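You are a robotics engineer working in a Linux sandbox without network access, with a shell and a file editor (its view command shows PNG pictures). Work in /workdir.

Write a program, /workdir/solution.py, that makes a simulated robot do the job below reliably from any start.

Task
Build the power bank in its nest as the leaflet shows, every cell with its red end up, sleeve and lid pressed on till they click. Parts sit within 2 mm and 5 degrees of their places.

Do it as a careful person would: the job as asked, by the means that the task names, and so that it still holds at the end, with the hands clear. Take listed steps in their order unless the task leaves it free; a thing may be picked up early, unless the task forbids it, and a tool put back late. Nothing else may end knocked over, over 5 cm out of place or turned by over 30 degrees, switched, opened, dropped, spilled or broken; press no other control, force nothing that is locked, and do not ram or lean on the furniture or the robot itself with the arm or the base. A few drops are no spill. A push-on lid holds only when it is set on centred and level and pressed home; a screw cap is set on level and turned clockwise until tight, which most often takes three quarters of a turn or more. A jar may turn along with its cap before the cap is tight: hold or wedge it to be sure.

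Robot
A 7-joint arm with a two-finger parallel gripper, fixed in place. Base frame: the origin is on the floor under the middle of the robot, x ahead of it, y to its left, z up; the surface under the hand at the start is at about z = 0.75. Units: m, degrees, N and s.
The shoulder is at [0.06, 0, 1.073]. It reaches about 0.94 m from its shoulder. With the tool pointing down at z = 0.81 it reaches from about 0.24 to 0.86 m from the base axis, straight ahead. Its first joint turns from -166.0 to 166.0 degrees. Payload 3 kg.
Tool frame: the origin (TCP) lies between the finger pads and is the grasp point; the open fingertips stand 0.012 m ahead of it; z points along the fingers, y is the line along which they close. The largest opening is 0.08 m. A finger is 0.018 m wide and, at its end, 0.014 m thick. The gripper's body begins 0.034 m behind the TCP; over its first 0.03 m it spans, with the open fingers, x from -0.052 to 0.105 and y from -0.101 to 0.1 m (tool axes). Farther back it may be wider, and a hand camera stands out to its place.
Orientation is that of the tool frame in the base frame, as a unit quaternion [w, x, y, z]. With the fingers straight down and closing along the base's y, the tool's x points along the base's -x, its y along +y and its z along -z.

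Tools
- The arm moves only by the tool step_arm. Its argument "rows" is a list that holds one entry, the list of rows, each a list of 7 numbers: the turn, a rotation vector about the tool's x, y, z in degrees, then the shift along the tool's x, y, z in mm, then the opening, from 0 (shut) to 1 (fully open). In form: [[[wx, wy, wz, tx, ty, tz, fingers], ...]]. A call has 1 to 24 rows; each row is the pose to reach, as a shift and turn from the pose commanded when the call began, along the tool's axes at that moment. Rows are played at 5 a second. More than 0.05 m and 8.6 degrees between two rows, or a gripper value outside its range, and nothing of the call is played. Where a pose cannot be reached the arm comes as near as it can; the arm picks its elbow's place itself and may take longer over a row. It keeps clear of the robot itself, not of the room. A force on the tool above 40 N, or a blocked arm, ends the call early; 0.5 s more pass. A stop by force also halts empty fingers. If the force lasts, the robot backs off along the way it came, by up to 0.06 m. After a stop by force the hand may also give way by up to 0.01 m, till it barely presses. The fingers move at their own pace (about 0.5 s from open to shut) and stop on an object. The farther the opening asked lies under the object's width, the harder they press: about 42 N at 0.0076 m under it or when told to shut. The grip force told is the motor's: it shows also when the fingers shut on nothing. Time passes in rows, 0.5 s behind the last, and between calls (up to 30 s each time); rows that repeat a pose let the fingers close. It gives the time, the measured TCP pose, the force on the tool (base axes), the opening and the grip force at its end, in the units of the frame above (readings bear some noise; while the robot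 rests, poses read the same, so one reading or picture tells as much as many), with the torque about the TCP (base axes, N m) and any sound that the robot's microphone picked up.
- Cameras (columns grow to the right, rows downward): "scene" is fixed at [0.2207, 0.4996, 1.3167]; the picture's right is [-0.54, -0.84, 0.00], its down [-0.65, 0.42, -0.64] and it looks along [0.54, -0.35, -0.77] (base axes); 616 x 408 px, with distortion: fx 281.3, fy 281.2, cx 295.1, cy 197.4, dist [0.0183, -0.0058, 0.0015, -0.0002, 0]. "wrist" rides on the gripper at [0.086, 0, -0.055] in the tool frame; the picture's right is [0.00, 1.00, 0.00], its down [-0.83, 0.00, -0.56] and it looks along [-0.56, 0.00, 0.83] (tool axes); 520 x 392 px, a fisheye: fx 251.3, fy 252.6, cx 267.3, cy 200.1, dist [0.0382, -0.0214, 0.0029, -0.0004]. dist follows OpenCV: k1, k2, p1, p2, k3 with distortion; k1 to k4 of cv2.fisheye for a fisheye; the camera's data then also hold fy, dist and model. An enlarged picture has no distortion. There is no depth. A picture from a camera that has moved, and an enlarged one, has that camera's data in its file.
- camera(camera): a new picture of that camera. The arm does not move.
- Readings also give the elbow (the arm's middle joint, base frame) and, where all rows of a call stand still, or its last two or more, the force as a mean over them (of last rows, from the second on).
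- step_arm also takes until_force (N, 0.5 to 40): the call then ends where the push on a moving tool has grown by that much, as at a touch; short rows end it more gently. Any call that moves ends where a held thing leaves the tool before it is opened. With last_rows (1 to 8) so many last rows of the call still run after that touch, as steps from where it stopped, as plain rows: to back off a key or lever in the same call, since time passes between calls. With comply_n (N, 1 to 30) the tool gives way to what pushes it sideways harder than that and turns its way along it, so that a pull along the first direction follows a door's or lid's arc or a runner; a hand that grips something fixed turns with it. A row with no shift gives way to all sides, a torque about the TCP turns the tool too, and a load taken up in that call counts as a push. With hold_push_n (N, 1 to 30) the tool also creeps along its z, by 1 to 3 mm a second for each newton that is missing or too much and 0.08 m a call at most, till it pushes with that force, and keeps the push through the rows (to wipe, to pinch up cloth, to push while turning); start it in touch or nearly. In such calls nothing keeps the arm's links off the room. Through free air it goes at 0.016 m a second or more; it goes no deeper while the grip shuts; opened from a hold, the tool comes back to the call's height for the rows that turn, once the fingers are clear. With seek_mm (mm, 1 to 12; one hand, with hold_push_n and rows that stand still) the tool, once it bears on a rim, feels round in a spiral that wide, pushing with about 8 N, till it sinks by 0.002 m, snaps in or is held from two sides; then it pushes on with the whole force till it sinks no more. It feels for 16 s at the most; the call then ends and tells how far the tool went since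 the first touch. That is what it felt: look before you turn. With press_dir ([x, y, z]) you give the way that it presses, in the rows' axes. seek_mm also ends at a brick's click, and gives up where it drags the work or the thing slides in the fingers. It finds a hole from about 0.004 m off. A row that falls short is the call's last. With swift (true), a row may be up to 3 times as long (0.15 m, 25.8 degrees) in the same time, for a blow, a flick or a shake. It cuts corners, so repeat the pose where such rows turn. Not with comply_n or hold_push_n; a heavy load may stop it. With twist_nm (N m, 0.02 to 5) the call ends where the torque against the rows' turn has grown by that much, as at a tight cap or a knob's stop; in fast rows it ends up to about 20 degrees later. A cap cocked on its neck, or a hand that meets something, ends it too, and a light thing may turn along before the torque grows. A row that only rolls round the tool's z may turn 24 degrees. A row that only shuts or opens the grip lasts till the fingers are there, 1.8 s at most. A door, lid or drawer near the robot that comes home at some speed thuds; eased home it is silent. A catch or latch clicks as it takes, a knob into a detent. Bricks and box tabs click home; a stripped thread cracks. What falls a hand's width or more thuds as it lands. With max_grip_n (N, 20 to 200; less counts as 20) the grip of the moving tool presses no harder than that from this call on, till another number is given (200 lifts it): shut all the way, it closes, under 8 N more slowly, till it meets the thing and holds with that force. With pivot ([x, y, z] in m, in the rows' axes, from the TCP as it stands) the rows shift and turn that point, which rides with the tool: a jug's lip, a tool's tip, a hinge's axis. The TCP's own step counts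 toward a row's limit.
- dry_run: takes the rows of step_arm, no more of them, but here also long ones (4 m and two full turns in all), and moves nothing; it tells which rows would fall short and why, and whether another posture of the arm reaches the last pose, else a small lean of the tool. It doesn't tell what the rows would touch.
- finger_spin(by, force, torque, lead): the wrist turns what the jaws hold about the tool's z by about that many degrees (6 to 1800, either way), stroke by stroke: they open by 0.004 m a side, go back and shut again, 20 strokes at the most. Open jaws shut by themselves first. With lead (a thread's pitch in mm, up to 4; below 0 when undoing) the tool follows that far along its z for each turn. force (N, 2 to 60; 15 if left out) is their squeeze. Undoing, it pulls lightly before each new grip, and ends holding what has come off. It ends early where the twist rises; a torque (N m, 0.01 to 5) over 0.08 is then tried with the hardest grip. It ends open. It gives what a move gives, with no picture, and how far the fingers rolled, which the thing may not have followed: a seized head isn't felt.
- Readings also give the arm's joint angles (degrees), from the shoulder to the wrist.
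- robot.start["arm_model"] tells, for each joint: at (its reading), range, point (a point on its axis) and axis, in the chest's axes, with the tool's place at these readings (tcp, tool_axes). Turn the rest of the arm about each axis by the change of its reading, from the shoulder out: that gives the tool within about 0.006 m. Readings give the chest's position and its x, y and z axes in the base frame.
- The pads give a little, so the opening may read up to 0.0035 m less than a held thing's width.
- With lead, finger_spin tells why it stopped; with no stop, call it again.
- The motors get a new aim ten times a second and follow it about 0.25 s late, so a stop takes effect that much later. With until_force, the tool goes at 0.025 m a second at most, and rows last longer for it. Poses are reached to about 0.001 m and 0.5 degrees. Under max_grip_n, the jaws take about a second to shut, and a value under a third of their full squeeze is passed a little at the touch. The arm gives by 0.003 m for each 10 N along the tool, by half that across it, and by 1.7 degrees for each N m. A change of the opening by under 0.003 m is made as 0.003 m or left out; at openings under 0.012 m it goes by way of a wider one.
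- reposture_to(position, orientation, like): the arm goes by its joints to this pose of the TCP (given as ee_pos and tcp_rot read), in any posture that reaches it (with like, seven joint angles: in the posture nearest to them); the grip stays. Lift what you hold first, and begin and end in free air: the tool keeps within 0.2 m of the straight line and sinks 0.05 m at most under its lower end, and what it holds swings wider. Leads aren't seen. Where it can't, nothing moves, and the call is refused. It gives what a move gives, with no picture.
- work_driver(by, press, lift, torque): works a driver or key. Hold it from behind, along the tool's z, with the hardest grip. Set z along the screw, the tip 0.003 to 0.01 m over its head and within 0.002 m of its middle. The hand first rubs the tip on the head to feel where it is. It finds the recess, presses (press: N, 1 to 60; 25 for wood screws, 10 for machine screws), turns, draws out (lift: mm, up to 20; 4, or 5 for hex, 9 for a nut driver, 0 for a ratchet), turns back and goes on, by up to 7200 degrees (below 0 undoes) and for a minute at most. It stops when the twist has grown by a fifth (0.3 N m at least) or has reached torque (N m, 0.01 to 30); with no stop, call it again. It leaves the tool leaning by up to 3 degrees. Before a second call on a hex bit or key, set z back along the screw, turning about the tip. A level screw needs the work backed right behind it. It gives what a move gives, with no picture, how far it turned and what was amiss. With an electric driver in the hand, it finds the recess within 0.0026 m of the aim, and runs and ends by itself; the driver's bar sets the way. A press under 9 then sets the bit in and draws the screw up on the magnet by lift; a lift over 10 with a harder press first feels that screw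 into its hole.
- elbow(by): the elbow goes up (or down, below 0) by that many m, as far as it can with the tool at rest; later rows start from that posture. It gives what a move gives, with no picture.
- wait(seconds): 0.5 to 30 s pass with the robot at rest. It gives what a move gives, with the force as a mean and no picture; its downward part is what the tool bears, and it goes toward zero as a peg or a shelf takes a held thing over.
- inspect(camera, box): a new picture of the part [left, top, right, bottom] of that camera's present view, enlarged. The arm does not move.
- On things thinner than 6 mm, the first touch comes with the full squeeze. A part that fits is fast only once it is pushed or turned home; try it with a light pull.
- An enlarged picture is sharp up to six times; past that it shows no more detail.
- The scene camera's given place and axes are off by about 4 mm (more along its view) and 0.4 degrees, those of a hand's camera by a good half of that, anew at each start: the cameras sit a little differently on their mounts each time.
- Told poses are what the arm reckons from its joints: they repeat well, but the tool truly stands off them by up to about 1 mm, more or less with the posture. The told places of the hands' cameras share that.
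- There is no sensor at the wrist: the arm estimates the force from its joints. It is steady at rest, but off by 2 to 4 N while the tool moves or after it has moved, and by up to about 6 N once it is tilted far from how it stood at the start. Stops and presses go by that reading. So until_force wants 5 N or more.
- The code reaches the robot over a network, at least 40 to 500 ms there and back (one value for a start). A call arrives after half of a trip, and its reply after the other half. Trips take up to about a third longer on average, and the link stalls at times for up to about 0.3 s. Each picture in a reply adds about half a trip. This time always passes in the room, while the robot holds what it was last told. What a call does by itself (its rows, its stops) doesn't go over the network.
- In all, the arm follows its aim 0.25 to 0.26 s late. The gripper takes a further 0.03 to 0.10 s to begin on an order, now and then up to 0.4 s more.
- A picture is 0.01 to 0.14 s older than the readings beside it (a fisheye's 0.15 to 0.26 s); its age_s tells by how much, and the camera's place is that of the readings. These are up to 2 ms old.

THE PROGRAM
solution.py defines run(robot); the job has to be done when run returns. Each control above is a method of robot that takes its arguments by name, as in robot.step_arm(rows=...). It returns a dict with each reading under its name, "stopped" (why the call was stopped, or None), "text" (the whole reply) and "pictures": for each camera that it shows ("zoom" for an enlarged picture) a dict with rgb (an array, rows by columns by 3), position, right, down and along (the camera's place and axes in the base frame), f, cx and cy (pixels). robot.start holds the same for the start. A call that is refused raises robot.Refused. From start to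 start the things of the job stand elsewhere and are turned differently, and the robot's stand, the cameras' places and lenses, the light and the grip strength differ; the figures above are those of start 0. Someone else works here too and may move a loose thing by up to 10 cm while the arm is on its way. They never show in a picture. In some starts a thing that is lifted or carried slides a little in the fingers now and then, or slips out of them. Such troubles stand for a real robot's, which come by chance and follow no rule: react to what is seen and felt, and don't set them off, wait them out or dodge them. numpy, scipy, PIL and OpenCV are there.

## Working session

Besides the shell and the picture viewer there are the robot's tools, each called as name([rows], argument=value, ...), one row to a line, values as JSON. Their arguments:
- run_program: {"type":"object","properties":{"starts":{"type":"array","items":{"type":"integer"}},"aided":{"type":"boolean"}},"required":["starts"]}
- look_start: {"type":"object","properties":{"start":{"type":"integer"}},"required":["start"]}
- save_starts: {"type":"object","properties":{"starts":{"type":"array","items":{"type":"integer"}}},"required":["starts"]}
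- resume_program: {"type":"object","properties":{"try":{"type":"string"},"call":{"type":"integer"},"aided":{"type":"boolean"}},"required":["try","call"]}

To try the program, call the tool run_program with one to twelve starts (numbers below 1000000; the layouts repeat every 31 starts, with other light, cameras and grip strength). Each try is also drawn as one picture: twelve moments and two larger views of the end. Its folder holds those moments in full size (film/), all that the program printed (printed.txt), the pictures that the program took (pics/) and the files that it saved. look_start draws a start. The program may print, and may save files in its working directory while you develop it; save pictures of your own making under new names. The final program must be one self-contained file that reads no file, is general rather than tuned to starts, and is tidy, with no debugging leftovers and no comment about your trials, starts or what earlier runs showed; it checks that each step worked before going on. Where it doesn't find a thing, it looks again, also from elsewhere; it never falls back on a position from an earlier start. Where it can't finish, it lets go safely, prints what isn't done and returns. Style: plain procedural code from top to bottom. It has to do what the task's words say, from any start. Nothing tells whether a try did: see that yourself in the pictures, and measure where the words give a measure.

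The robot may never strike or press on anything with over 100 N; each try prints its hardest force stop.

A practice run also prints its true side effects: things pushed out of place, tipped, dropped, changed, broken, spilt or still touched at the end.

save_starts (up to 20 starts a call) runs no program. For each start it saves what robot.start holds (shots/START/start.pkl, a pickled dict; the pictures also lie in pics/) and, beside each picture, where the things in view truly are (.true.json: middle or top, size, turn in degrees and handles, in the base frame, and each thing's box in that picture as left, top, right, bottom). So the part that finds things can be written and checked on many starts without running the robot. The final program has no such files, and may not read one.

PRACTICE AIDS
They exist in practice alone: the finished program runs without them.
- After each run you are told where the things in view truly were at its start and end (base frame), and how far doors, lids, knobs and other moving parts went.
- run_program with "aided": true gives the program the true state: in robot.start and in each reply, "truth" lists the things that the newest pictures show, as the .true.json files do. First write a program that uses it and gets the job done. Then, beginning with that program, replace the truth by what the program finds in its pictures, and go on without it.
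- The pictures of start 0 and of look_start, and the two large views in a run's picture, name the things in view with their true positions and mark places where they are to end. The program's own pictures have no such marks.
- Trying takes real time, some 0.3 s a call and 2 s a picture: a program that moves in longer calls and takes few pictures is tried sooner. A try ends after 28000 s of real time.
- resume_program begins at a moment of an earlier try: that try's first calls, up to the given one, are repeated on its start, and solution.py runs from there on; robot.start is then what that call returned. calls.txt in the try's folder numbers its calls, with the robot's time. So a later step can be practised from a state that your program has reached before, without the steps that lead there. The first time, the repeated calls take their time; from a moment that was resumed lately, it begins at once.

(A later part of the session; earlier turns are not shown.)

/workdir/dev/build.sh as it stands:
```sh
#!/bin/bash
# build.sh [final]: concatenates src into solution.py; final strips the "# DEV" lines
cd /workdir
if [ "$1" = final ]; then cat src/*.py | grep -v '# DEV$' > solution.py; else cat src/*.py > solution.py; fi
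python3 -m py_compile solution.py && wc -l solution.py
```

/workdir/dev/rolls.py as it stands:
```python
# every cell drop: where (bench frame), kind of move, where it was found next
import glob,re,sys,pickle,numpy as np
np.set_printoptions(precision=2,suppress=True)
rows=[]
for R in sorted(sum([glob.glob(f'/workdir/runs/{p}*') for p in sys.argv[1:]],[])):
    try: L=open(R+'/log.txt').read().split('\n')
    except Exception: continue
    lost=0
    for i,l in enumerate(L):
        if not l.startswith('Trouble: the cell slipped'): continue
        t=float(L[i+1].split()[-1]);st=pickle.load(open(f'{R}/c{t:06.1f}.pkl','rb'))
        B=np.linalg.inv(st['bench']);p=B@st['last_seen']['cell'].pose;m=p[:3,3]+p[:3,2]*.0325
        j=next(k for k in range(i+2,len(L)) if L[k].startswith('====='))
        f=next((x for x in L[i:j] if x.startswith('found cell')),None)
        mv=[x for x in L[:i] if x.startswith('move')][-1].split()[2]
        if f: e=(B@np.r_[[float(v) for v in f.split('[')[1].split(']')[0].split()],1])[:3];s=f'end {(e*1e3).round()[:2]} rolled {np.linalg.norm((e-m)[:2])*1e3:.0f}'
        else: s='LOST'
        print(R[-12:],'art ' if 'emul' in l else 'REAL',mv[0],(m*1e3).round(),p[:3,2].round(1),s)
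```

run_program(starts=[264,265,266,267,268,269,270,271], aided=true)

```text
start 264: the program ran to its end; ended at 1332 s after 649 calls; force stops 0; side effects: none; picture: runs/027_start264/film.png
truly, at the start (base frame, m): contact plate middle [0.687, 0.401, 0.762], turned -89.0 degrees; cell spacer middle [0.775, 0.112, 0.76], turned 86.0 degrees; battery cell middle [0.575, 0.445, 0.763], turned -90.0 degrees; battery cell middle [0.575, 0.411, 0.763], turned -90.0 degrees; battery cell middle [0.575, 0.377, 0.763], turned -90.0 degrees; battery cell middle [0.575, 0.343, 0.763], turned -90.0 degrees; battery cell middle [0.575, 0.309, 0.763], turned -90.0 degrees; battery cell middle [0.575, 0.275, 0.763], turned -90.0 degrees; contact cap middle [0.747, 0.018, 0.756], turned -43.0 degrees; socket board middle [0.523, 0.034, 0.758], turned 28.0 degrees; metal sleeve middle [0.608, 0.149, 0.776], turned -81.0 degrees; power bank lid middle [0.626, 0.037, 0.755], turned 169.0 degrees; power bank foot middle [0.715, 0.235, 0.762], turned -90.0 degrees
truly, at the end (base frame, m): cell spacer middle [0.715, 0.235, 0.771], turned 90.0 degrees; battery cell middle [0.726, 0.257, 0.793], turned 33.0 degrees; battery cell middle [0.704, 0.235, 0.793], turned -147.0 degrees; battery cell middle [0.725, 0.235, 0.793], turned -148.0 degrees; battery cell middle [0.704, 0.257, 0.793], turned -40.0 degrees; battery cell middle [0.704, 0.213, 0.793], turned -169.0 degrees; battery cell middle [0.725, 0.213, 0.793], turned 7.0 degrees; contact cap middle [0.747, 0.018, 0.756], turned -43.0 degrees; socket board middle [0.523, 0.034, 0.758], turned 28.0 degrees; metal sleeve middle [0.634, -0.066, 0.786], turned -66.0 degrees; power bank lid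 middle [0.626, 0.037, 0.755], turned 169.0 degrees; power bank foot middle [0.715, 0.235, 0.762], turned -90.0 degrees; leaflet middle [0.991, 0.204, 0.883], turned -91.0 degrees
TROUBLE (stress) cell [-96. 122.  44.] z [ 0.8  0.6 -0. ] 288.7
TROUBLE (stress) cell [-141.  127.   44.] z [ 1.  -0.2 -0. ] 620.4
TROUBLE (nudge) cell
TROUBLE (nudge) cell
Not done: cap, board, sleeve, lid.

start 265: the program ran to its end; ended at 1034 s after 578 calls; force stops 0; side effects: none; picture: runs/027_start265/film.png
truly, at the start (base frame, m): contact plate middle [0.59, 0.45, 0.762], turned -90.0 degrees; cell spacer middle [0.453, 0.164, 0.76], turned -167.0 degrees; battery cell middle [0.475, 0.495, 0.763], turned -90.0 degrees; battery cell middle [0.475, 0.461, 0.763], turned -90.0 degrees; battery cell middle [0.475, 0.427, 0.763], turned -90.0 degrees; battery cell middle [0.475, 0.393, 0.763], turned -90.0 degrees; battery cell middle [0.475, 0.359, 0.763], turned -90.0 degrees; battery cell middle [0.475, 0.325, 0.763], turned -90.0 degrees; contact cap middle [0.719, 0.085, 0.756], turned 32.0 degrees; socket board middle [0.704, 0.389, 0.758], turned 70.0 degrees; metal sleeve middle [0.608, 0.147, 0.776], turned -83.0 degrees; power bank lid middle [0.486, 0.065, 0.755], turned -60.0 degrees; charger box middle [0.46, -0.143, 0.786], turned -87.0 degrees; charger box middle [0.522, -0.143, 0.786], turned -83.0 degrees; charger box middle [0.584, -0.143, 0.786], turned -86.0 degrees; power bank foot middle [0.615, 0.285, 0.762], turned -90.0 degrees
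truly, at the end (base frame, m): cell spacer middle [0.615, 0.285, 0.771], turned -90.0 degrees; battery cell middle [0.604, 0.307, 0.793], turned -68.0 degrees; battery cell middle [0.626, 0.307, 0.793], turned -119.0 degrees; battery cell middle [0.604, 0.285, 0.793], turned -107.0 degrees; battery cell middle [0.626, 0.285, 0.793], turned 57.0 degrees; battery cell middle [0.604, 0.263, 0.793], turned -91.0 degrees; battery cell middle [0.626, 0.263, 0.793], turned 52.0 degrees; contact cap middle [0.719, 0.085, 0.756], turned 32.0 degrees; socket board middle [0.704, 0.389, 0.758], turned 70.0 degrees; metal sleeve middle [0.608, 0.147, 0.776], turned -83.0 degrees; power bank lid middle [0.486, 0.065, 0.755], turned -60.0 degrees; power bank foot middle [0.615, 0.285, 0.762], turned -90.0 degrees; leaflet middle [0.883, 0.284, 0.883], turned -88.0 degrees
TROUBLE (stress) cell [-106.  123.   44.] z [ 1.   0.3 -0. ] 260.0
TROUBLE (stress) cell [-90. 114.  34.] z [ 0.6  0.8 -0. ] 876.2
Not done: cap, board, sleeve, lid.

start 266: the program ran to its end; ended at 1097 s after 609 calls; force stops 0; side effects: none; picture: runs/027_start266/film.png
truly, at the start (base frame, m): contact plate middle [0.69, 0.4, 0.762], turned -90.0 degrees; cell spacer middle [0.744, 0.487, 0.76], turned 23.0 degrees; battery cell middle [0.575, 0.445, 0.763], turned -90.0 degrees; battery cell middle [0.575, 0.411, 0.763], turned -90.0 degrees; battery cell middle [0.575, 0.377, 0.763], turned -90.0 degrees; battery cell middle [0.575, 0.343, 0.763], turned -90.0 degrees; battery cell middle [0.575, 0.309, 0.763], turned -90.0 degrees; battery cell middle [0.575, 0.275, 0.763], turned -90.0 degrees; contact cap middle [0.665, 0.322, 0.756], turned 179.0 degrees;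 socket board middle [0.697, -0.012, 0.758], turned 1.0 degrees; metal sleeve middle [0.543, 0.185, 0.776], turned -116.0 degrees; power bank lid middle [0.695, 0.07, 0.755], turned -87.0 degrees; charger box middle [0.56, -0.193, 0.786], turned -87.0 degrees; charger box middle [0.622, -0.193, 0.786], turned -83.0 degrees; charger box middle [0.684, -0.193, 0.786], turned -86.0 degrees; counter display middle [0.69, -0.28, 0.762], turned -90.0 degrees
truly, at the end (base frame, m): cell spacer middle [0.716, 0.235, 0.771], turned -90.0 degrees; battery cell middle [0.727, 0.235, 0.793], turned 93.0 degrees; battery cell middle [0.705, 0.235, 0.793], turned -147.0 degrees; battery cell middle [0.727, 0.257, 0.793], turned -147.0 degrees; battery cell middle [0.727, 0.213, 0.793], turned 120.0 degrees; battery cell middle [0.705, 0.214, 0.793], turned -147.0 degrees; battery cell middle [0.705, 0.257, 0.793], turned 21.0 degrees; contact cap middle [0.555, 0.535, 0.756], turned -133.0 degrees; socket board middle [0.697, -0.012, 0.758], turned 1.0 degrees; metal sleeve middle [0.543, 0.185, 0.776], turned -116.0 degrees; power bank lid middle [0.695, 0.07, 0.755], turned -87.0 degrees; power bank foot middle [0.715, 0.235, 0.762], turned -90.0 degrees; leaflet middle [1.037, 0.259, 0.883], turned -91.0 degrees; charger box middle [0.746, -0.193, 0.786], turned -93.0 degrees; charger box middle [0.684, -0.193, 0.786], turned -86.0 degrees; charger box middle [0.808, -0.193, 0.786], turned -96.0 degrees
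TROUBLE (nudge) cell
TROUBLE (stress) cell [-108.  155.   44.] z [ 1.  -0.3 -0. ] 593.2
TROUBLE (stress) cell [-72. 122.  31.] z [-1.   0.2 -0. ] 962.9
Not done: cap, board, sleeve, lid.

start 267: the program ran to its end; ended at 1021 s after 553 calls; force stops 0; side effects: none; picture: runs/027_start267/film.png
truly, at the start (base frame, m): contact plate middle [0.69, 0.4, 0.762], turned -90.0 degrees; cell spacer middle [0.808, 0.336, 0.76], turned -151.0 degrees; battery cell middle [0.575, 0.446, 0.763], turned -90.0 degrees; battery cell middle [0.575, 0.411, 0.763], turned -90.0 degrees; battery cell middle [0.575, 0.377, 0.763], turned -90.0 degrees; battery cell middle [0.575, 0.344, 0.763], turned -90.0 degrees; battery cell middle [0.575, 0.309, 0.763], turned -90.0 degrees; battery cell middle [0.575, 0.276, 0.763], turned -90.0 degrees; contact cap middle [0.813, 0.051, 0.756], turned 170.0 degrees; socket board middle [0.84, 0.149, 0.758], turned 122.0 degrees; metal sleeve middle [0.524, 0.083, 0.776], turned 139.0 degrees; power bank lid middle [0.686, 0.091, 0.755], turned -94.0 degrees; charger box middle [0.56, -0.193, 0.786], turned -87.0 degrees; charger box middle [0.622, -0.193, 0.786], turned -83.0 degrees; charger box middle [0.684, -0.193, 0.786], turned -86.0 degrees; charger box middle [0.746, -0.193, 0.786], turned -93.0 degrees
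truly, at the end (base frame, m): cell spacer middle [0.716, 0.235, 0.771], turned 90.0 degrees; battery cell middle [0.727, 0.213, 0.793], turned 31.0 degrees; battery cell middle [0.705, 0.214, 0.793], turned -146.0 degrees; battery cell middle [0.726, 0.236, 0.793], turned -149.0 degrees; battery cell middle [0.705, 0.236, 0.793], turned 34.0 degrees; battery cell middle [0.727, 0.258, 0.793], turned -147.0 degrees; battery cell middle [0.705, 0.258, 0.793], turned -86.0 degrees; contact cap middle [0.813, 0.051, 0.756], turned 170.0 degrees; socket board middle [0.84, 0.149, 0.758], turned 122.0 degrees; metal sleeve middle [0.524, 0.083, 0.776], turned 139.0 degrees; power bank lid middle [0.686, 0.091, 0.755], turned -94.0 degrees; power bank foot middle [0.715, 0.236, 0.762], turned -90.0 degrees; leaflet middle [1.005, 0.253, 0.883], turned -97.0 degrees; charger box middle [0.746, -0.193, 0.786], turned -93.0 degrees; charger box middle [0.684, -0.193, 0.786], turned -86.0 degrees; charger box middle [0.808, -0.193, 0.786], turned -96.0 degrees
TROUBLE (stress) cell [-97. 121.  44.] z [ 0.8  0.6 -0. ] 278.5
Not done: cap, board, sleeve, lid.

start 268: the program ran to its end; ended at 939 s after 471 calls; force stops 0; side effects: none; picture: runs/027_start268/film.png
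truly, at the start (base frame, m): contact plate middle [0.64, 0.45, 0.762], turned -90.0 degrees; cell spacer middle [0.765, 0.442, 0.76], turned 44.0 degrees; battery cell middle [0.525, 0.495, 0.763], turned -90.0 degrees; battery cell middle [0.525, 0.461, 0.763], turned -90.0 degrees; battery cell middle [0.525, 0.427, 0.763], turned -90.0 degrees; battery cell middle [0.525, 0.393, 0.763], turned -90.0 degrees; battery cell middle [0.525, 0.359, 0.763], turned -90.0 degrees; battery cell middle [0.525, 0.325, 0.763], turned -90.0 degrees; contact cap middle [0.733, 0.07, 0.756], turned 18.0 degrees; socket board middle [0.497, 0.178, 0.758], turned -147.0 degrees; metal sleeve middle [0.706, 0.162, 0.776], turned -92.0 degrees; power bank lid middle [0.583, 0.166, 0.755], turned -81.0 degrees; power bank foot middle [0.665, 0.285, 0.762], turned -90.0 degrees; charger box middle [0.51, -0.143, 0.786], turned -87.0 degrees; charger box middle [0.572, -0.143, 0.786], turned -83.0 degrees
truly, at the end (base frame, m): contact plate middle [0.665, 0.286, 0.76], turned -90.0 degrees; cell spacer middle [0.665, 0.285, 0.771], turned 90.0 degrees; battery cell middle [0.525, 0.495, 0.763], turned -90.0 degrees; battery cell middle [0.525, 0.461, 0.763], turned -90.0 degrees; battery cell middle [0.525, 0.427, 0.763], turned -90.0 degrees; battery cell middle [0.59, 0.32, 0.759], turned 39.0 degrees; battery cell middle [0.655, 0.263, 0.793], turned -166.0 degrees; battery cell middle [0.676, 0.262, 0.793], turned 57.0 degrees; contact cap middle [0.733, 0.07, 0.756], turned 18.0 degrees; socket board middle [0.497, 0.178, 0.758], turned -147.0 degrees; metal sleeve middle [0.77, 0.159, 0.777], turned -92.0 degrees; power bank lid middle [0.583, 0.166, 0.755], turned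 -81.0 degrees; power bank foot middle [0.665, 0.285, 0.762], turned -90.0 degrees; leaflet middle [0.929, 0.322, 0.883], turned -89.0 degrees
TROUBLE (stress) cell [-107.  123.   44.] z [ 1.   0.3 -0. ] 337.7
TROUBLE (stress) cell [-117.  141.   45.] z [ 1.  -0.2 -0. ] 664.1
Trouble: the cell slipped out of the fingers.
Trouble: the fingers met something on the way to the cell.
Trouble: the cell slipped out of the fingers.
Not done: cell, cell, cell, cell, cap, board, sleeve, lid.

start 269: the program ran to its end; ended at 1406 s after 629 calls; force stops 0; side effects: pb cell0 on the floor; picture: runs/027_start269/film.png
truly, at the start (base frame, m): contact plate middle [0.59, 0.35, 0.762], turned -90.0 degrees; cell spacer middle [0.562, 0.525, 0.76], turned 129.0 degrees; battery cell middle [0.475, 0.396, 0.763], turned -90.0 degrees; battery cell middle [0.475, 0.361, 0.763], turned -90.0 degrees; battery cell middle [0.475, 0.327, 0.763], turned -90.0 degrees; battery cell middle [0.475, 0.294, 0.763], turned -90.0 degrees; battery cell middle [0.475, 0.259, 0.763], turned -90.0 degrees; battery cell middle [0.475, 0.226, 0.763], turned -90.0 degrees; contact cap middle [0.727, 0.283, 0.756], turned -102.0 degrees; socket board middle [0.761, -0.084, 0.758], turned 19.0 degrees; metal sleeve middle [0.637, 0.037, 0.776], turned 135.0 degrees; power bank lid middle [0.436, 0.084, 0.755], turned 76.0 degrees; power bank foot middle [0.615, 0.185, 0.762], turned -90.0 degrees; charger box middle [0.522, -0.243, 0.786], turned -83.0 degrees; charger box middle [0.46, -0.243, 0.786], turned -87.0 degrees; charger box middle [0.584, -0.243, 0.786], turned -86.0 degrees
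truly, at the end (base frame, m): contact plate middle [0.615, 0.185, 0.76], turned -91.0 degrees; cell spacer middle [0.615, 0.185, 0.771], turned 90.0 degrees; battery cell middle [0.543, -0.536, 0.009], turned 78.0 degrees; battery cell middle [0.626, 0.207, 0.793], turned -108.0 degrees; battery cell middle [0.604, 0.185, 0.793], turned -104.0 degrees; battery cell middle [0.626, 0.185, 0.793], turned 88.0 degrees; battery cell middle [0.604, 0.163, 0.793], turned -95.0 degrees; battery cell middle [0.626, 0.163, 0.793], turned 9.0 degrees; contact cap middle [0.727, 0.283, 0.756], turned -102.0 degrees; socket board middle [0.761, -0.084, 0.758], turned 19.0 degrees; metal sleeve middle [0.637, 0.037, 0.776], turned 135.0 degrees; power bank lid middle [0.436, 0.084, 0.755], turned 76.0 degrees; power bank foot middle [0.615, 0.185, 0.762], turned -90.0 degrees; leaflet middle [0.91, 0.183, 0.883], turned -91.0 degrees; phone back middle [0.6, 0.656, 0.786], turned -90.0 degrees
TROUBLE (stress) cell [-129.   97.   44.] z [ 1.   0.2 -0. ] 339.2
TROUBLE (stress) cell [-161.  198.   38.] z [ 1.  0. -0.] 1082.6
Trouble: the cell slipped out of the fingers.
TROUBLE (stress) cell [-84. 153.  27.] z [-0.7  0.7  0. ] 1275.0
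Trouble: the cell slipped out of the fingers.
Not done: cell, cap, board, sleeve, lid.

start 270: the program ran to its end; ended at 1222 s after 661 calls; force stops 0; side effects: none; picture: runs/027_start270/film.png
truly, at the start (base frame, m): contact plate middle [0.64, 0.55, 0.762], turned -90.0 degrees; cell spacer middle [0.759, 0.499, 0.76], turned 133.0 degrees; battery cell middle [0.525, 0.596, 0.763], turned -90.0 degrees; battery cell middle [0.525, 0.561, 0.763], turned -90.0 degrees; battery cell middle [0.525, 0.527, 0.763], turned -90.0 degrees; battery cell middle [0.525, 0.494, 0.763], turned -90.0 degrees; battery cell middle [0.525, 0.459, 0.763], turned -90.0 degrees; battery cell middle [0.525, 0.426, 0.763], turned -90.0 degrees; contact cap middle [0.73, 0.246, 0.756], turned -148.0 degrees; socket board middle [0.557, 0.326, 0.758], turned 92.0 degrees; metal sleeve middle [0.492, 0.239, 0.776], turned 87.0 degrees; power bank lid middle [0.618, 0.229, 0.755], turned 177.0 degrees
truly, at the end (base frame, m): cell spacer middle [0.665, 0.386, 0.771], turned -90.0 degrees; battery cell middle [0.676, 0.364, 0.793], turned 96.0 degrees; battery cell middle [0.654, 0.364, 0.793], turned -146.0 degrees; battery cell middle [0.676, 0.386, 0.793], turned -146.0 degrees; battery cell middle [0.654, 0.386, 0.793], turned -87.0 degrees; battery cell middle [0.676, 0.408, 0.793], turned -146.0 degrees; battery cell middle [0.654, 0.408, 0.793], turned 44.0 degrees; contact cap middle [0.73, 0.246, 0.756], turned -148.0 degrees; socket board middle [0.557, 0.326, 0.758], turned 92.0 degrees; metal sleeve middle [0.492, 0.239, 0.776], turned 87.0 degrees; power bank lid middle [0.618, 0.229, 0.755], turned 177.0 degrees; power bank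 foot middle [0.665, 0.386, 0.762], turned -90.0 degrees; leaflet middle [0.974, 0.38, 0.883], turned -98.0 degrees; charger box middle [0.696, -0.043, 0.786], turned -93.0 degrees; charger box middle [0.634, -0.043, 0.786], turned -86.0 degrees; charger box middle [0.758, -0.043, 0.786], turned -96.0 degrees
TROUBLE (stress) cell [-45. 119.  44.] z [-0.8  0.6  0. ] 327.3
TROUBLE (nudge) cell
TROUBLE (stress) cell [-146.  116.   44.] z [ 1.   0.1 -0. ] 655.9
TROUBLE (stress) cell [-145.  178.   27.] z [ 1.   0.1 -0. ] 1064.3
Not done: cap, board, sleeve, lid.

start 271: the program ran to its end; ended at 1087 s after 594 calls; force stops 0; side effects: none; picture: runs/027_start271/film.png
truly, at the start (base frame, m): contact plate middle [0.64, 0.5, 0.762], turned -90.0 degrees; cell spacer middle [0.751, 0.475, 0.76], turned 121.0 degrees; battery cell middle [0.525, 0.545, 0.763], turned -90.0 degrees; battery cell middle [0.525, 0.511, 0.763], turned -90.0 degrees; battery cell middle [0.525, 0.477, 0.763], turned -90.0 degrees; battery cell middle [0.525, 0.443, 0.763], turned -90.0 degrees; battery cell middle [0.525, 0.409, 0.763], turned -90.0 degrees; battery cell middle [0.525, 0.375, 0.763], turned -90.0 degrees; contact cap middle [0.694, 0.159, 0.756], turned -80.0 degrees; socket board middle [0.78, 0.311, 0.758], turned -104.0 degrees; metal sleeve middle [0.54, 0.275, 0.776], turned -45.0 degrees; power bank lid middle [0.535, 0.157, 0.755], turned -46.0 degrees; power bank foot middle [0.665, 0.335, 0.762], turned -90.0 degrees
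truly, at the end (base frame, m): cell spacer middle [0.666, 0.336, 0.771], turned -90.0 degrees; battery cell middle [0.677, 0.313, 0.793], turned 33.0 degrees; battery cell middle [0.655, 0.314, 0.793], turned -123.0 degrees; battery cell middle [0.677, 0.336, 0.793], turned -146.0 degrees; battery cell middle [0.655, 0.336, 0.793], turned 55.0 degrees; battery cell middle [0.677, 0.358, 0.793], turned -145.0 degrees; battery cell middle [0.655, 0.358, 0.793], turned -151.0 degrees; contact cap middle [0.694, 0.159, 0.756], turned -80.0 degrees; socket board middle [0.78, 0.311, 0.758], turned -104.0 degrees; metal sleeve middle [0.54, 0.273, 0.777], turned -45.0 degrees; power bank lid middle [0.535, 0.157, 0.755], turned -46.0 degrees; power bank foot middle [0.665, 0.335, 0.762], turned -90.0 degrees; leaflet middle [0.977, 0.305, 0.883], turned -94.0 degrees; charger box middle [0.696, -0.093, 0.786], turned -93.0 degrees; charger box middle [0.634, -0.093, 0.786], turned -86.0 degrees; charger box middle [0.758, -0.093, 0.786], turned -96.0 degrees
TROUBLE (stress) cell [-156.   61.   44.] z [ 1.   0.1 -0. ] 276.5
TROUBLE (stress) cell [-96. 159.  45.] z [ 0.8 -0.5  0.1] 356.1
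Not done: cap, board, sleeve, lid.
```

```bash
cd /workdir; dev/build.sh final; python dev/rolls.py 027; grep -E "^move|found|Trouble|TROUBLE|=====|gone" runs/027_start269/log.txt | cut -c1-120 | tail -22;  grep -E "^move|found|Trouble|TROUBLE|=====|gone" runs/027_start268/log.txt | cut -c1-120 | tail -22
```

```text
2200 solution.py
027_start264 art  F [-70. 140.  44.] [ 0.8  0.6 -0. ] end [-80. 134.] rolled 12
027_start264 art  F [-109.  122.   44.] [ 1.  -0.2 -0. ] end [-81.  22.] rolled 104
027_start265 art  F [-75. 132.  44.] [ 1.   0.3 -0. ] end [-94.  91.] rolled 45
027_start265 art  F [-70. 140.  33.] [ 0.6  0.8 -0. ] end [-86. 155.] rolled 22
027_start266 art  F [-76. 146.  43.] [ 1.  -0.3 -0. ] end [-94. 149.] rolled 18
027_start266 art  F [-104.  128.   31.] [-1.   0.2 -0. ] end [-66. 141.] rolled 40
027_start267 art  F [-70. 140.  43.] [ 0.8  0.6 -0. ] end [-86. 136.] rolled 16
027_start268 art  F [-75. 132.  43.] [ 1.   0.3 -0. ] end [-96.  90.] rolled 47
027_start268 art  F [-86. 133.  44.] [ 1.  -0.2 -0. ] end [-104.   91.] rolled 46
027_start268 REAL T [-91.  20.  34.] [-0.6  0.7  0.3] end [-75.  35.] rolled 22
TROUBLE (stress) cell [-161.  198.   38.] z [ 1.  0. -0.] 1082.6
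Trouble: the cell slipped out of the fingers (emulated).
===== trouble 1085.9
found cell [0.475 0.378 0.763] [ 1.     0.017 -0.018]
===== cell 1128.7
move cell False 5.1 0.0 65 [-0.124  0.21   0.013]
Trouble: the cell slipped out of the fingers.
===== trouble 1172.2
gone board
found cell [0.554 0.325 0.759] [-0.054  0.999  0.008]
found board [ 0.761 -0.086  0.751] [ 0.    -0.001  1.   ]
===== cell 1242.0
move cell False 2.5 0.0 65 [-0.124  0.21   0.013]
TROUBLE (stress) cell [-84. 153.  27.] z [-0.7  0.7  0. ] 1275.0
Trouble: the cell slipped out of the fingers (emulated).
===== trouble 1278.3
found cell [0.542 0.362 0.759] [-0.244  0.97   0.007]
===== cell 1320.8
move cell False 2.2 0.0 65 [-0.124  0.21   0.013]
move cell True 0.4 0 18 [-0.011  0.022  0.025]
Trouble: the cell slipped out of the fingers.
===== trouble 1402.2
move cell True 0.4 0 18 [-0.011 -0.022  0.025]
===== cell 635.5
move cell False 4.6 0.0 65 [-0.124  0.04   0.013]
TROUBLE (stress) cell [-117.  141.   45.] z [ 1.  -0.2 -0. ] 664.1
Trouble: the cell slipped out of the fingers (emulated).
===== trouble 667.2
found cell [0.562 0.376 0.763] [ 0.972 -0.221 -0.079]
===== cell 709.0
move cell False 2.9 1.0 18 [-0.124  0.074  0.013]
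move cell True 0.5 0 18 [ 0.011 -0.     0.025]
Trouble: the cell slipped out of the fingers.
===== trouble 799.4
found cell [0.591 0.32  0.758] [-0.624  0.781  0.004]
===== cell 843.9
move cell False 5.0 2.9 18 [-0.124  0.04   0.013]
Trouble: the fingers met something on the way to the cell.
===== trouble 868.7
found cell [0.591 0.321 0.759] [-0.629  0.778  0.007]
===== cell 909.4
move cell False 13.0 2.9 18 [-0.124  0.04   0.013]
Trouble: the cell slipped out of the fingers.
===== trouble 935.1Traceback (most recent call last):
  File "/workdir/dev/rolls.py", line 13, in <module>
    j=next(k for k in range(i+2,len(L)) if L[k].startswith('====='))
StopIteration
```

```bash
cd /workdir; ls; ls src dev; wc -l src/*.py solution.py; ls runs | tail -20
```

```text
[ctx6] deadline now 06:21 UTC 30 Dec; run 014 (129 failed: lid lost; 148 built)
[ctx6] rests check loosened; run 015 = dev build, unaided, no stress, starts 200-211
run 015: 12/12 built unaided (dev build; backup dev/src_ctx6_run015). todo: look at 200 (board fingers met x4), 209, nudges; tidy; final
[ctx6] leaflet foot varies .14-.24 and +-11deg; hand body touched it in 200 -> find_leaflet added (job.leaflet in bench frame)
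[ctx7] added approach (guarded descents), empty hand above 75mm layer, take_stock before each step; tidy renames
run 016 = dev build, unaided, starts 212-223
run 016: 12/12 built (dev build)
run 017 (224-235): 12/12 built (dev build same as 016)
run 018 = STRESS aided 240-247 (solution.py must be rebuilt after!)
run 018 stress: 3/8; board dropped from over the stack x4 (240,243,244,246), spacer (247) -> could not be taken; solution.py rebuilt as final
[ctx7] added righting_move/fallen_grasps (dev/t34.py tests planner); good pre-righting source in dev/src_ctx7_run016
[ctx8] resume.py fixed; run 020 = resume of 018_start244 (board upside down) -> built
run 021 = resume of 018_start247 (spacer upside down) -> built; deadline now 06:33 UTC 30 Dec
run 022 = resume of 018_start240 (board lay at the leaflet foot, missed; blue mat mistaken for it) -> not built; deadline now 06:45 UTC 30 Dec
[ctx8] added colour_lead, stands_out, search_area
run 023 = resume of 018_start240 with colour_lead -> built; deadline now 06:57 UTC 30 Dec
run 024 = STRESS aided 248-255 (solution.py must be rebuilt after!)
run 024 stress: 5/8 (248, 254: cell rolled to floor after artificial drops; 254 also 'cell not to be seen in nest' loop; 255 plate on bench not takeable). solution.py rebuilt final
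[ctx8] fixed plate flip penalty, feel grasps by ends, go_to_look before settle (backup dev/src_ctx8_b); run 025 resume 255 built; run 026 = STRESS aided 256-263 (solution.py must be rebuilt after!)
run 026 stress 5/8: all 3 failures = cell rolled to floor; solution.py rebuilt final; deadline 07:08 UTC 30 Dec
[ctx8] added turn_behind_rack (STRESS=2 drops only there); dev/rolls.py RUNS lists cell drops
run 027 = STRESS=2 aided 264-271, stops after cells (solution.py must be rebuilt after!)
run 027 done: 17 art drops; 269 cell on floor, 268 ended by dev limit failures<4; solution.py rebuilt final
__pycache__
dev
pics
runs
shots
solution.py
src
start0
dev:
55_find_truth.py
C0.pkl
base.py
build.sh
cellsup.py
d1.txt
d2.txt
dims.py
e1.py
e2.py
e3.py
e4.py
e5.py
e6.py
e7.py
ed.py
kin.py
leaflets.pkl
lib.py
lint.py
lst.py
m1.txt
m2.txt
mock.py
mock.txt
mock2.txt
mont.py
rect.py
resume.py
rolls.py
s0.txt
s1.txt
s_old.txt
slips.py
src_ctx3
src_ctx4
src_ctx6_run015
src_ctx7_run016
src_ctx8_b
t1.py
t10.py
t11.py
t12.py
t13.py
t14.py
t15.py
t16.py
t17.py
t18.py
t19.py
t2.py
t20.py
t21.py
t22.py
t23.py
t24.py
t25.py
t26.py
t27.py
t28.py
t29.py
t3.py
t30.py
t31.py
t32.py
t33.py
t33b.py
t34.py
t35.py
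t36.py
t37.py
t38.py
t4.py
t5.py
t6.py
t7.py
t8.py
t9.py
views.py

src:
10_head.py
15_dev.py
20_shapes.py
30_fit.py
40_arm.py
50_look.py
55_find.py
57_search.py
60_plan.py
70_handle.py
80_job.py
    71 src/10_head.py
    50 src/15_dev.py
   194 src/20_shapes.py
   210 src/30_fit.py
   262 src/40_arm.py
   114 src/50_look.py
   276 src/55_find.py
   201 src/57_search.py
   380 src/60_plan.py
   299 src/70_handle.py
   228 src/80_job.py
  2200 solution.py
  4485 total
024_start253
024_start254
024_start255
025_start255
026_start256
026_start257
026_start258
026_start259
026_start260
026_start261
026_start262
026_start263
027_start264
027_start265
027_start266
027_start267
027_start268
027_start269
027_start270
027_start271
```

```bash
cd /workdir; cat dev/rolls.py; cat dev/build.sh; cat dev/slips.py; diff -r dev/src_ctx8_b src
```

```text
# every cell drop: where (bench frame), kind of move, where it was found next
import glob,re,sys,pickle,numpy as np
np.set_printoptions(precision=2,suppress=True)
rows=[]
for R in sorted(sum([glob.glob(f'/workdir/runs/{p}*') for p in sys.argv[1:]],[])):
    try: L=open(R+'/log.txt').read().split('\n')
    except Exception: continue
    lost=0
    for i,l in enumerate(L):
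        if not l.startswith('Trouble: the cell slipped'): continue
        t=float(L[i+1].split()[-1]);st=pickle.load(open(f'{R}/c{t:06.1f}.pkl','rb'))
        B=np.linalg.inv(st['bench']);p=B@st['last_seen']['cell'].pose;m=p[:3,3]+p[:3,2]*.0325
        j=next(k for k in range(i+2,len(L)) if L[k].startswith('====='))
        f=next((x for x in L[i:j] if x.startswith('found cell')),None)
        mv=[x for x in L[:i] if x.startswith('move')][-1].split()[2]
        if f: e=(B@np.r_[[float(v) for v in f.split('[')[1].split(']')[0].split()],1])[:3];s=f'end {(e*1e3).round()[:2]} rolled {np.linalg.norm((e-m)[:2])*1e3:.0f}'
        else: s='LOST'
        print(R[-12:],'art ' if 'emul' in l else 'REAL',mv[0],(m*1e3).round(),p[:3,2].round(1),s)
#!/bin/bash
# build.sh [final]: concatenates src into solution.py; final strips the "# DEV" lines
cd /workdir
if [ "$1" = final ]; then cat src/*.py | grep -v '# DEV$' > solution.py; else cat src/*.py > solution.py; fi
python3 -m py_compile solution.py && wc -l solution.py
import glob,re,sys,numpy as np
for R in sorted(sum([glob.glob(f'/workdir/runs/{p}*') for p in sys.argv[1:]],[])):
    try: L=open(R+'/log.txt').read().split('\n');M=open(R+'/moves.txt').read().split('\n')
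    except Exception: continue
    for i,l in enumerate(L):
        m=re.match(r'Trouble: the (\w+) slipped out of the fingers\.',l)
        if not m: continue
        t=float(L[i+1].split()[-1]) if L[i+1].startswith('=====') else None
        k=max(j for j,x in enumerate(M) if x and float(x.split()[0])<=t)
        pos=lambda x:np.array(eval(x[x.index('['):x.index(']')+1]))
        op=lambda x:float(x.split('open ')[1].split()[0])
        j=k-1
        while abs(op(M[j-1])-op(M[k-1]))<.002: j-=1
        mv=[x for x in L[:i] if x.startswith(('move','early'))][-1].split()[:3]
        f=next((x for x in L[i:] if x.startswith('found '+m[1])),'NOT FOUND')
        print(R[-12:],' '.join(mv),M[k].split()[1],f'dt {t-float(M[j].split()[0]):.1f} way {np.linalg.norm(pos(M[k])-pos(M[j]))*1e3:.0f} z {pos(M[k])[2]-.75:.3f} at',pos(M[k])[:2].round(2),f[6:70])
diff -r dev/src_ctx8_b/15_dev.py src/15_dev.py
34a35,37
>     if STRESS == 2:  # DEV
>         if not (job.held and job.held.name == "cell" and job.held.width > 0.05 and getattr(job, "turning", 0) and chance > 0.1 and job.slips.get("cell", 0) < 6 and job.rng.random() < 0.3): return False  # DEV
>         job.slips["cell"] = job.slips.get("cell", 0) + 1; job.stressing = 1; job.turning = False; return True  # DEV
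diff -r dev/src_ctx8_b/40_arm.py src/40_arm.py
85a86,91
> def next_postures(job, goals):
>     """The same postures, in an order that also counts how far the arm is from each."""
>     choices, costs = postures(job, goals)
>     return choices[np.argsort(costs + np.abs(choices - job.joints).max(1) / 150)]
> 
> 
250,251c256
<     choices, costs = postures(job, [goal, *onward])
<     order = np.argsort(costs + np.abs(choices - job.joints).max(1) / 150)
---
>     choices = next_postures(job, [goal, *onward])[:6]
254c259
<     if not any(way(job, goal, joints, boxes) for joints in choices[order[:6]] for way, boxes in ways):
---
>     if not any(way(job, goal, joints, boxes) for joints in choices for way, boxes in ways):
diff -r dev/src_ctx8_b/50_look.py src/50_look.py
41a42,46
> def has_room_at(job, target, room):
>     """Whether there is room for the hand at a pose and the arm reaches it."""
>     return hand_fits(target, job.opening, obstacles(job), room) and len(postures(job, [target])[0]) > 0
> 
> 
43,44c48,49
<     """Takes the tool to a pose if there is room for the hand and the arm reaches it. Tells whether it did."""
<     if not hand_fits(target, job.opening, obstacles(job), 12 * MM) or not len(postures(job, [target])[0]):
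---
>     """Takes the tool to a pose if it can go there. Tells whether it did."""
>     if not has_room_at(job, target, 12 * MM):
diff -r dev/src_ctx8_b/60_plan.py src/60_plan.py
5a6
> BEHIND_RACK = (-0.07, 0.14, 0.043)
diff -r dev/src_ctx8_b/70_handle.py src/70_handle.py
112a113,123
> def turn_behind_rack(job, place):
>     """Turns the held cell most of the way to how it is to lie, with the rack between it and the bench's edge."""
>     spot, tool = apply(job.bench, BEHIND_RACK), tool_for(job, place)
>     for end in next_postures(job, [raised(tool, 30 * MM), tool, withdrawn(tool)])[:1]:
>         stops = tool_poses(job, np.linspace(job.joints, end, 11)[[1, -2]])
>         stops = [shift(*spot - middle_of(part_of("cell", stop @ job.held.pose))) @ stop for stop in stops]
>         if all(has_room_at(job, stop, 5 * MM) for stop in stops):
>             for stop in stops:
>                 travel(job, stop)
> 
> 
115a127,129
>     if plan.part.name == "cell" and angle_between(plan.part.pose[:3, 2], plan.place[:3, 2]) > 135:
>         job.turning = True  # DEV
>         turn_behind_rack(job, plan.place)
116a131
>     job.turning = False  # DEV
```

```bash
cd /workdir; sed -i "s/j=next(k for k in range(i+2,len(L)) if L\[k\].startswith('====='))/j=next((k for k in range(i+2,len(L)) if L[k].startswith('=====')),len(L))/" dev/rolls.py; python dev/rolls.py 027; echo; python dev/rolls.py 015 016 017
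```

```text
027_start264 art  F [-70. 140.  44.] [ 0.8  0.6 -0. ] end [-80. 134.] rolled 12
027_start264 art  F [-109.  122.   44.] [ 1.  -0.2 -0. ] end [-81.  22.] rolled 104
027_start265 art  F [-75. 132.  44.] [ 1.   0.3 -0. ] end [-94.  91.] rolled 45
027_start265 art  F [-70. 140.  33.] [ 0.6  0.8 -0. ] end [-86. 155.] rolled 22
027_start266 art  F [-76. 146.  43.] [ 1.  -0.3 -0. ] end [-94. 149.] rolled 18
027_start266 art  F [-104.  128.   31.] [-1.   0.2 -0. ] end [-66. 141.] rolled 40
027_start267 art  F [-70. 140.  43.] [ 0.8  0.6 -0. ] end [-86. 136.] rolled 16
027_start268 art  F [-75. 132.  43.] [ 1.   0.3 -0. ] end [-96.  90.] rolled 47
027_start268 art  F [-86. 133.  44.] [ 1.  -0.2 -0. ] end [-104.   91.] rolled 46
027_start268 REAL T [-91.  20.  34.] [-0.6  0.7  0.3] end [-75.  35.] rolled 22
027_start268 REAL F [-75.  35.  34.] [-0.6  0.8  0. ] LOST
027_start269 art  F [-97. 102.  44.] [ 1.   0.2 -0. ] end [-97.  91.] rolled 11
027_start269 art  F [-129.  199.   38.] [ 1.  0. -0.] end [-140.  194.] rolled 13
027_start269 REAL F [-70. 141.  29.] [-0.2  1.  -0. ] end [-61. 141.] rolled 9
027_start269 art  F [-108.  176.   27.] [-0.7  0.7  0. ] end [-73. 178.] rolled 35
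027_start269 REAL T [-61.  67.  65.] [-0.5  0.7  0.5] LOST
027_start270 art  F [-70. 140.  44.] [-0.8  0.6  0. ] end [-70. 140.] rolled 0
027_start270 art  F [-114.  120.   44.] [ 1.   0.1 -0. ] end [-143.   74.] rolled 54
027_start270 art  F [-112.  182.   26.] [ 1.   0.1 -0. ] end [-130.  192.] rolled 20
027_start271 art  F [-124.   63.   44.] [ 1.   0.1 -0. ] end [-140.    2.] rolled 64
027_start271 art  F [-69. 141.  47.] [ 0.8 -0.5  0.1] end [-92. 118.] rolled 33

015_start204 REAL T [-107. -138.   69.] [-0.4 -0.9 -0.1] end [ -70. -104.] rolled 51
015_start206 REAL F [-156.   39.   35.] [-1. -0.  0.] end [-168.   14.] rolled 28
015_start206 REAL T [-157.  175.   38.] [-1. -0.  0.] end [-156.  175.] rolled 0
015_start210 REAL T [-76. -21.  37.] [-0.5  0.9  0.1] end [-86. -22.] rolled 11
015_start210 REAL T [-145.   94.   45.] [-1.   0.1 -0.1] end [-161.  123.] rolled 34
015_start210 REAL T [-72.  69.  37.] [-0.5  0.8  0.3] end [-55.  64.] rolled 18
015_start211 REAL T [-154.   73.   44.] [-1. -0.  0.] end [-146.   74.] rolled 8
015_start211 REAL T [-90.  97.  35.] [-0.7 -0.6  0.4] end [-97.  81.] rolled 18
016_start213 REAL T [-103.   21.   77.] [-0.8  0.6 -0.1] end [-115.  -42.] rolled 64
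016_start214 REAL F [-140.  176.   43.] [-1. -0. -0.] end [-140.  176.] rolled 1
016_start214 REAL T [-101.  105.   36.] [-0.7  0.6  0.4] end [-68. 142.] rolled 49
016_start214 REAL T [-74.  56.  47.] [-0.4  0.7  0.6] end [-58.  74.] rolled 24
016_start214 REAL T [-62.  20.  58.] [-0.3  0.7  0.7] end [-68.  34.] rolled 14
016_start214 REAL F [-110.   35.   27.] [-0.8  0.5  0. ] end [-101.   35.] rolled 10
016_start214 REAL T [-155.  142.   43.] [-1. -0.  0.] end [-155.  142.] rolled 0
016_start215 REAL T [-107.  114.   32.] [-0.8  0.5  0. ] end [-107.  119.] rolled 5
016_start215 REAL F [-156.  142.   43.] [-1. -0. -0.] end [-156.  142.] rolled 1
016_start216 REAL T [-115.   14.   49.] [-0.9  0.5 -0.1] LOST
017_start228 REAL T [-113.  141.   33.] [-0.9  0.5  0.1] end [-126.  157.] rolled 21
017_start229 REAL T [-91. 105.  34.] [-0.7  0.7  0.3] end [-69. 143.] rolled 44
017_start232 REAL F [-140.   41.   41.] [ 1. -0. -0.] end [-141.   41.] rolled 1
017_start232 REAL T [-96.  69.  46.] [-0.7  0.7  0.1] end [-65. 136.] rolled 74
017_start235 REAL F [-159.  286.   34.] [-1.  -0.3  0. ] end [-157.  263.] rolled 22
```

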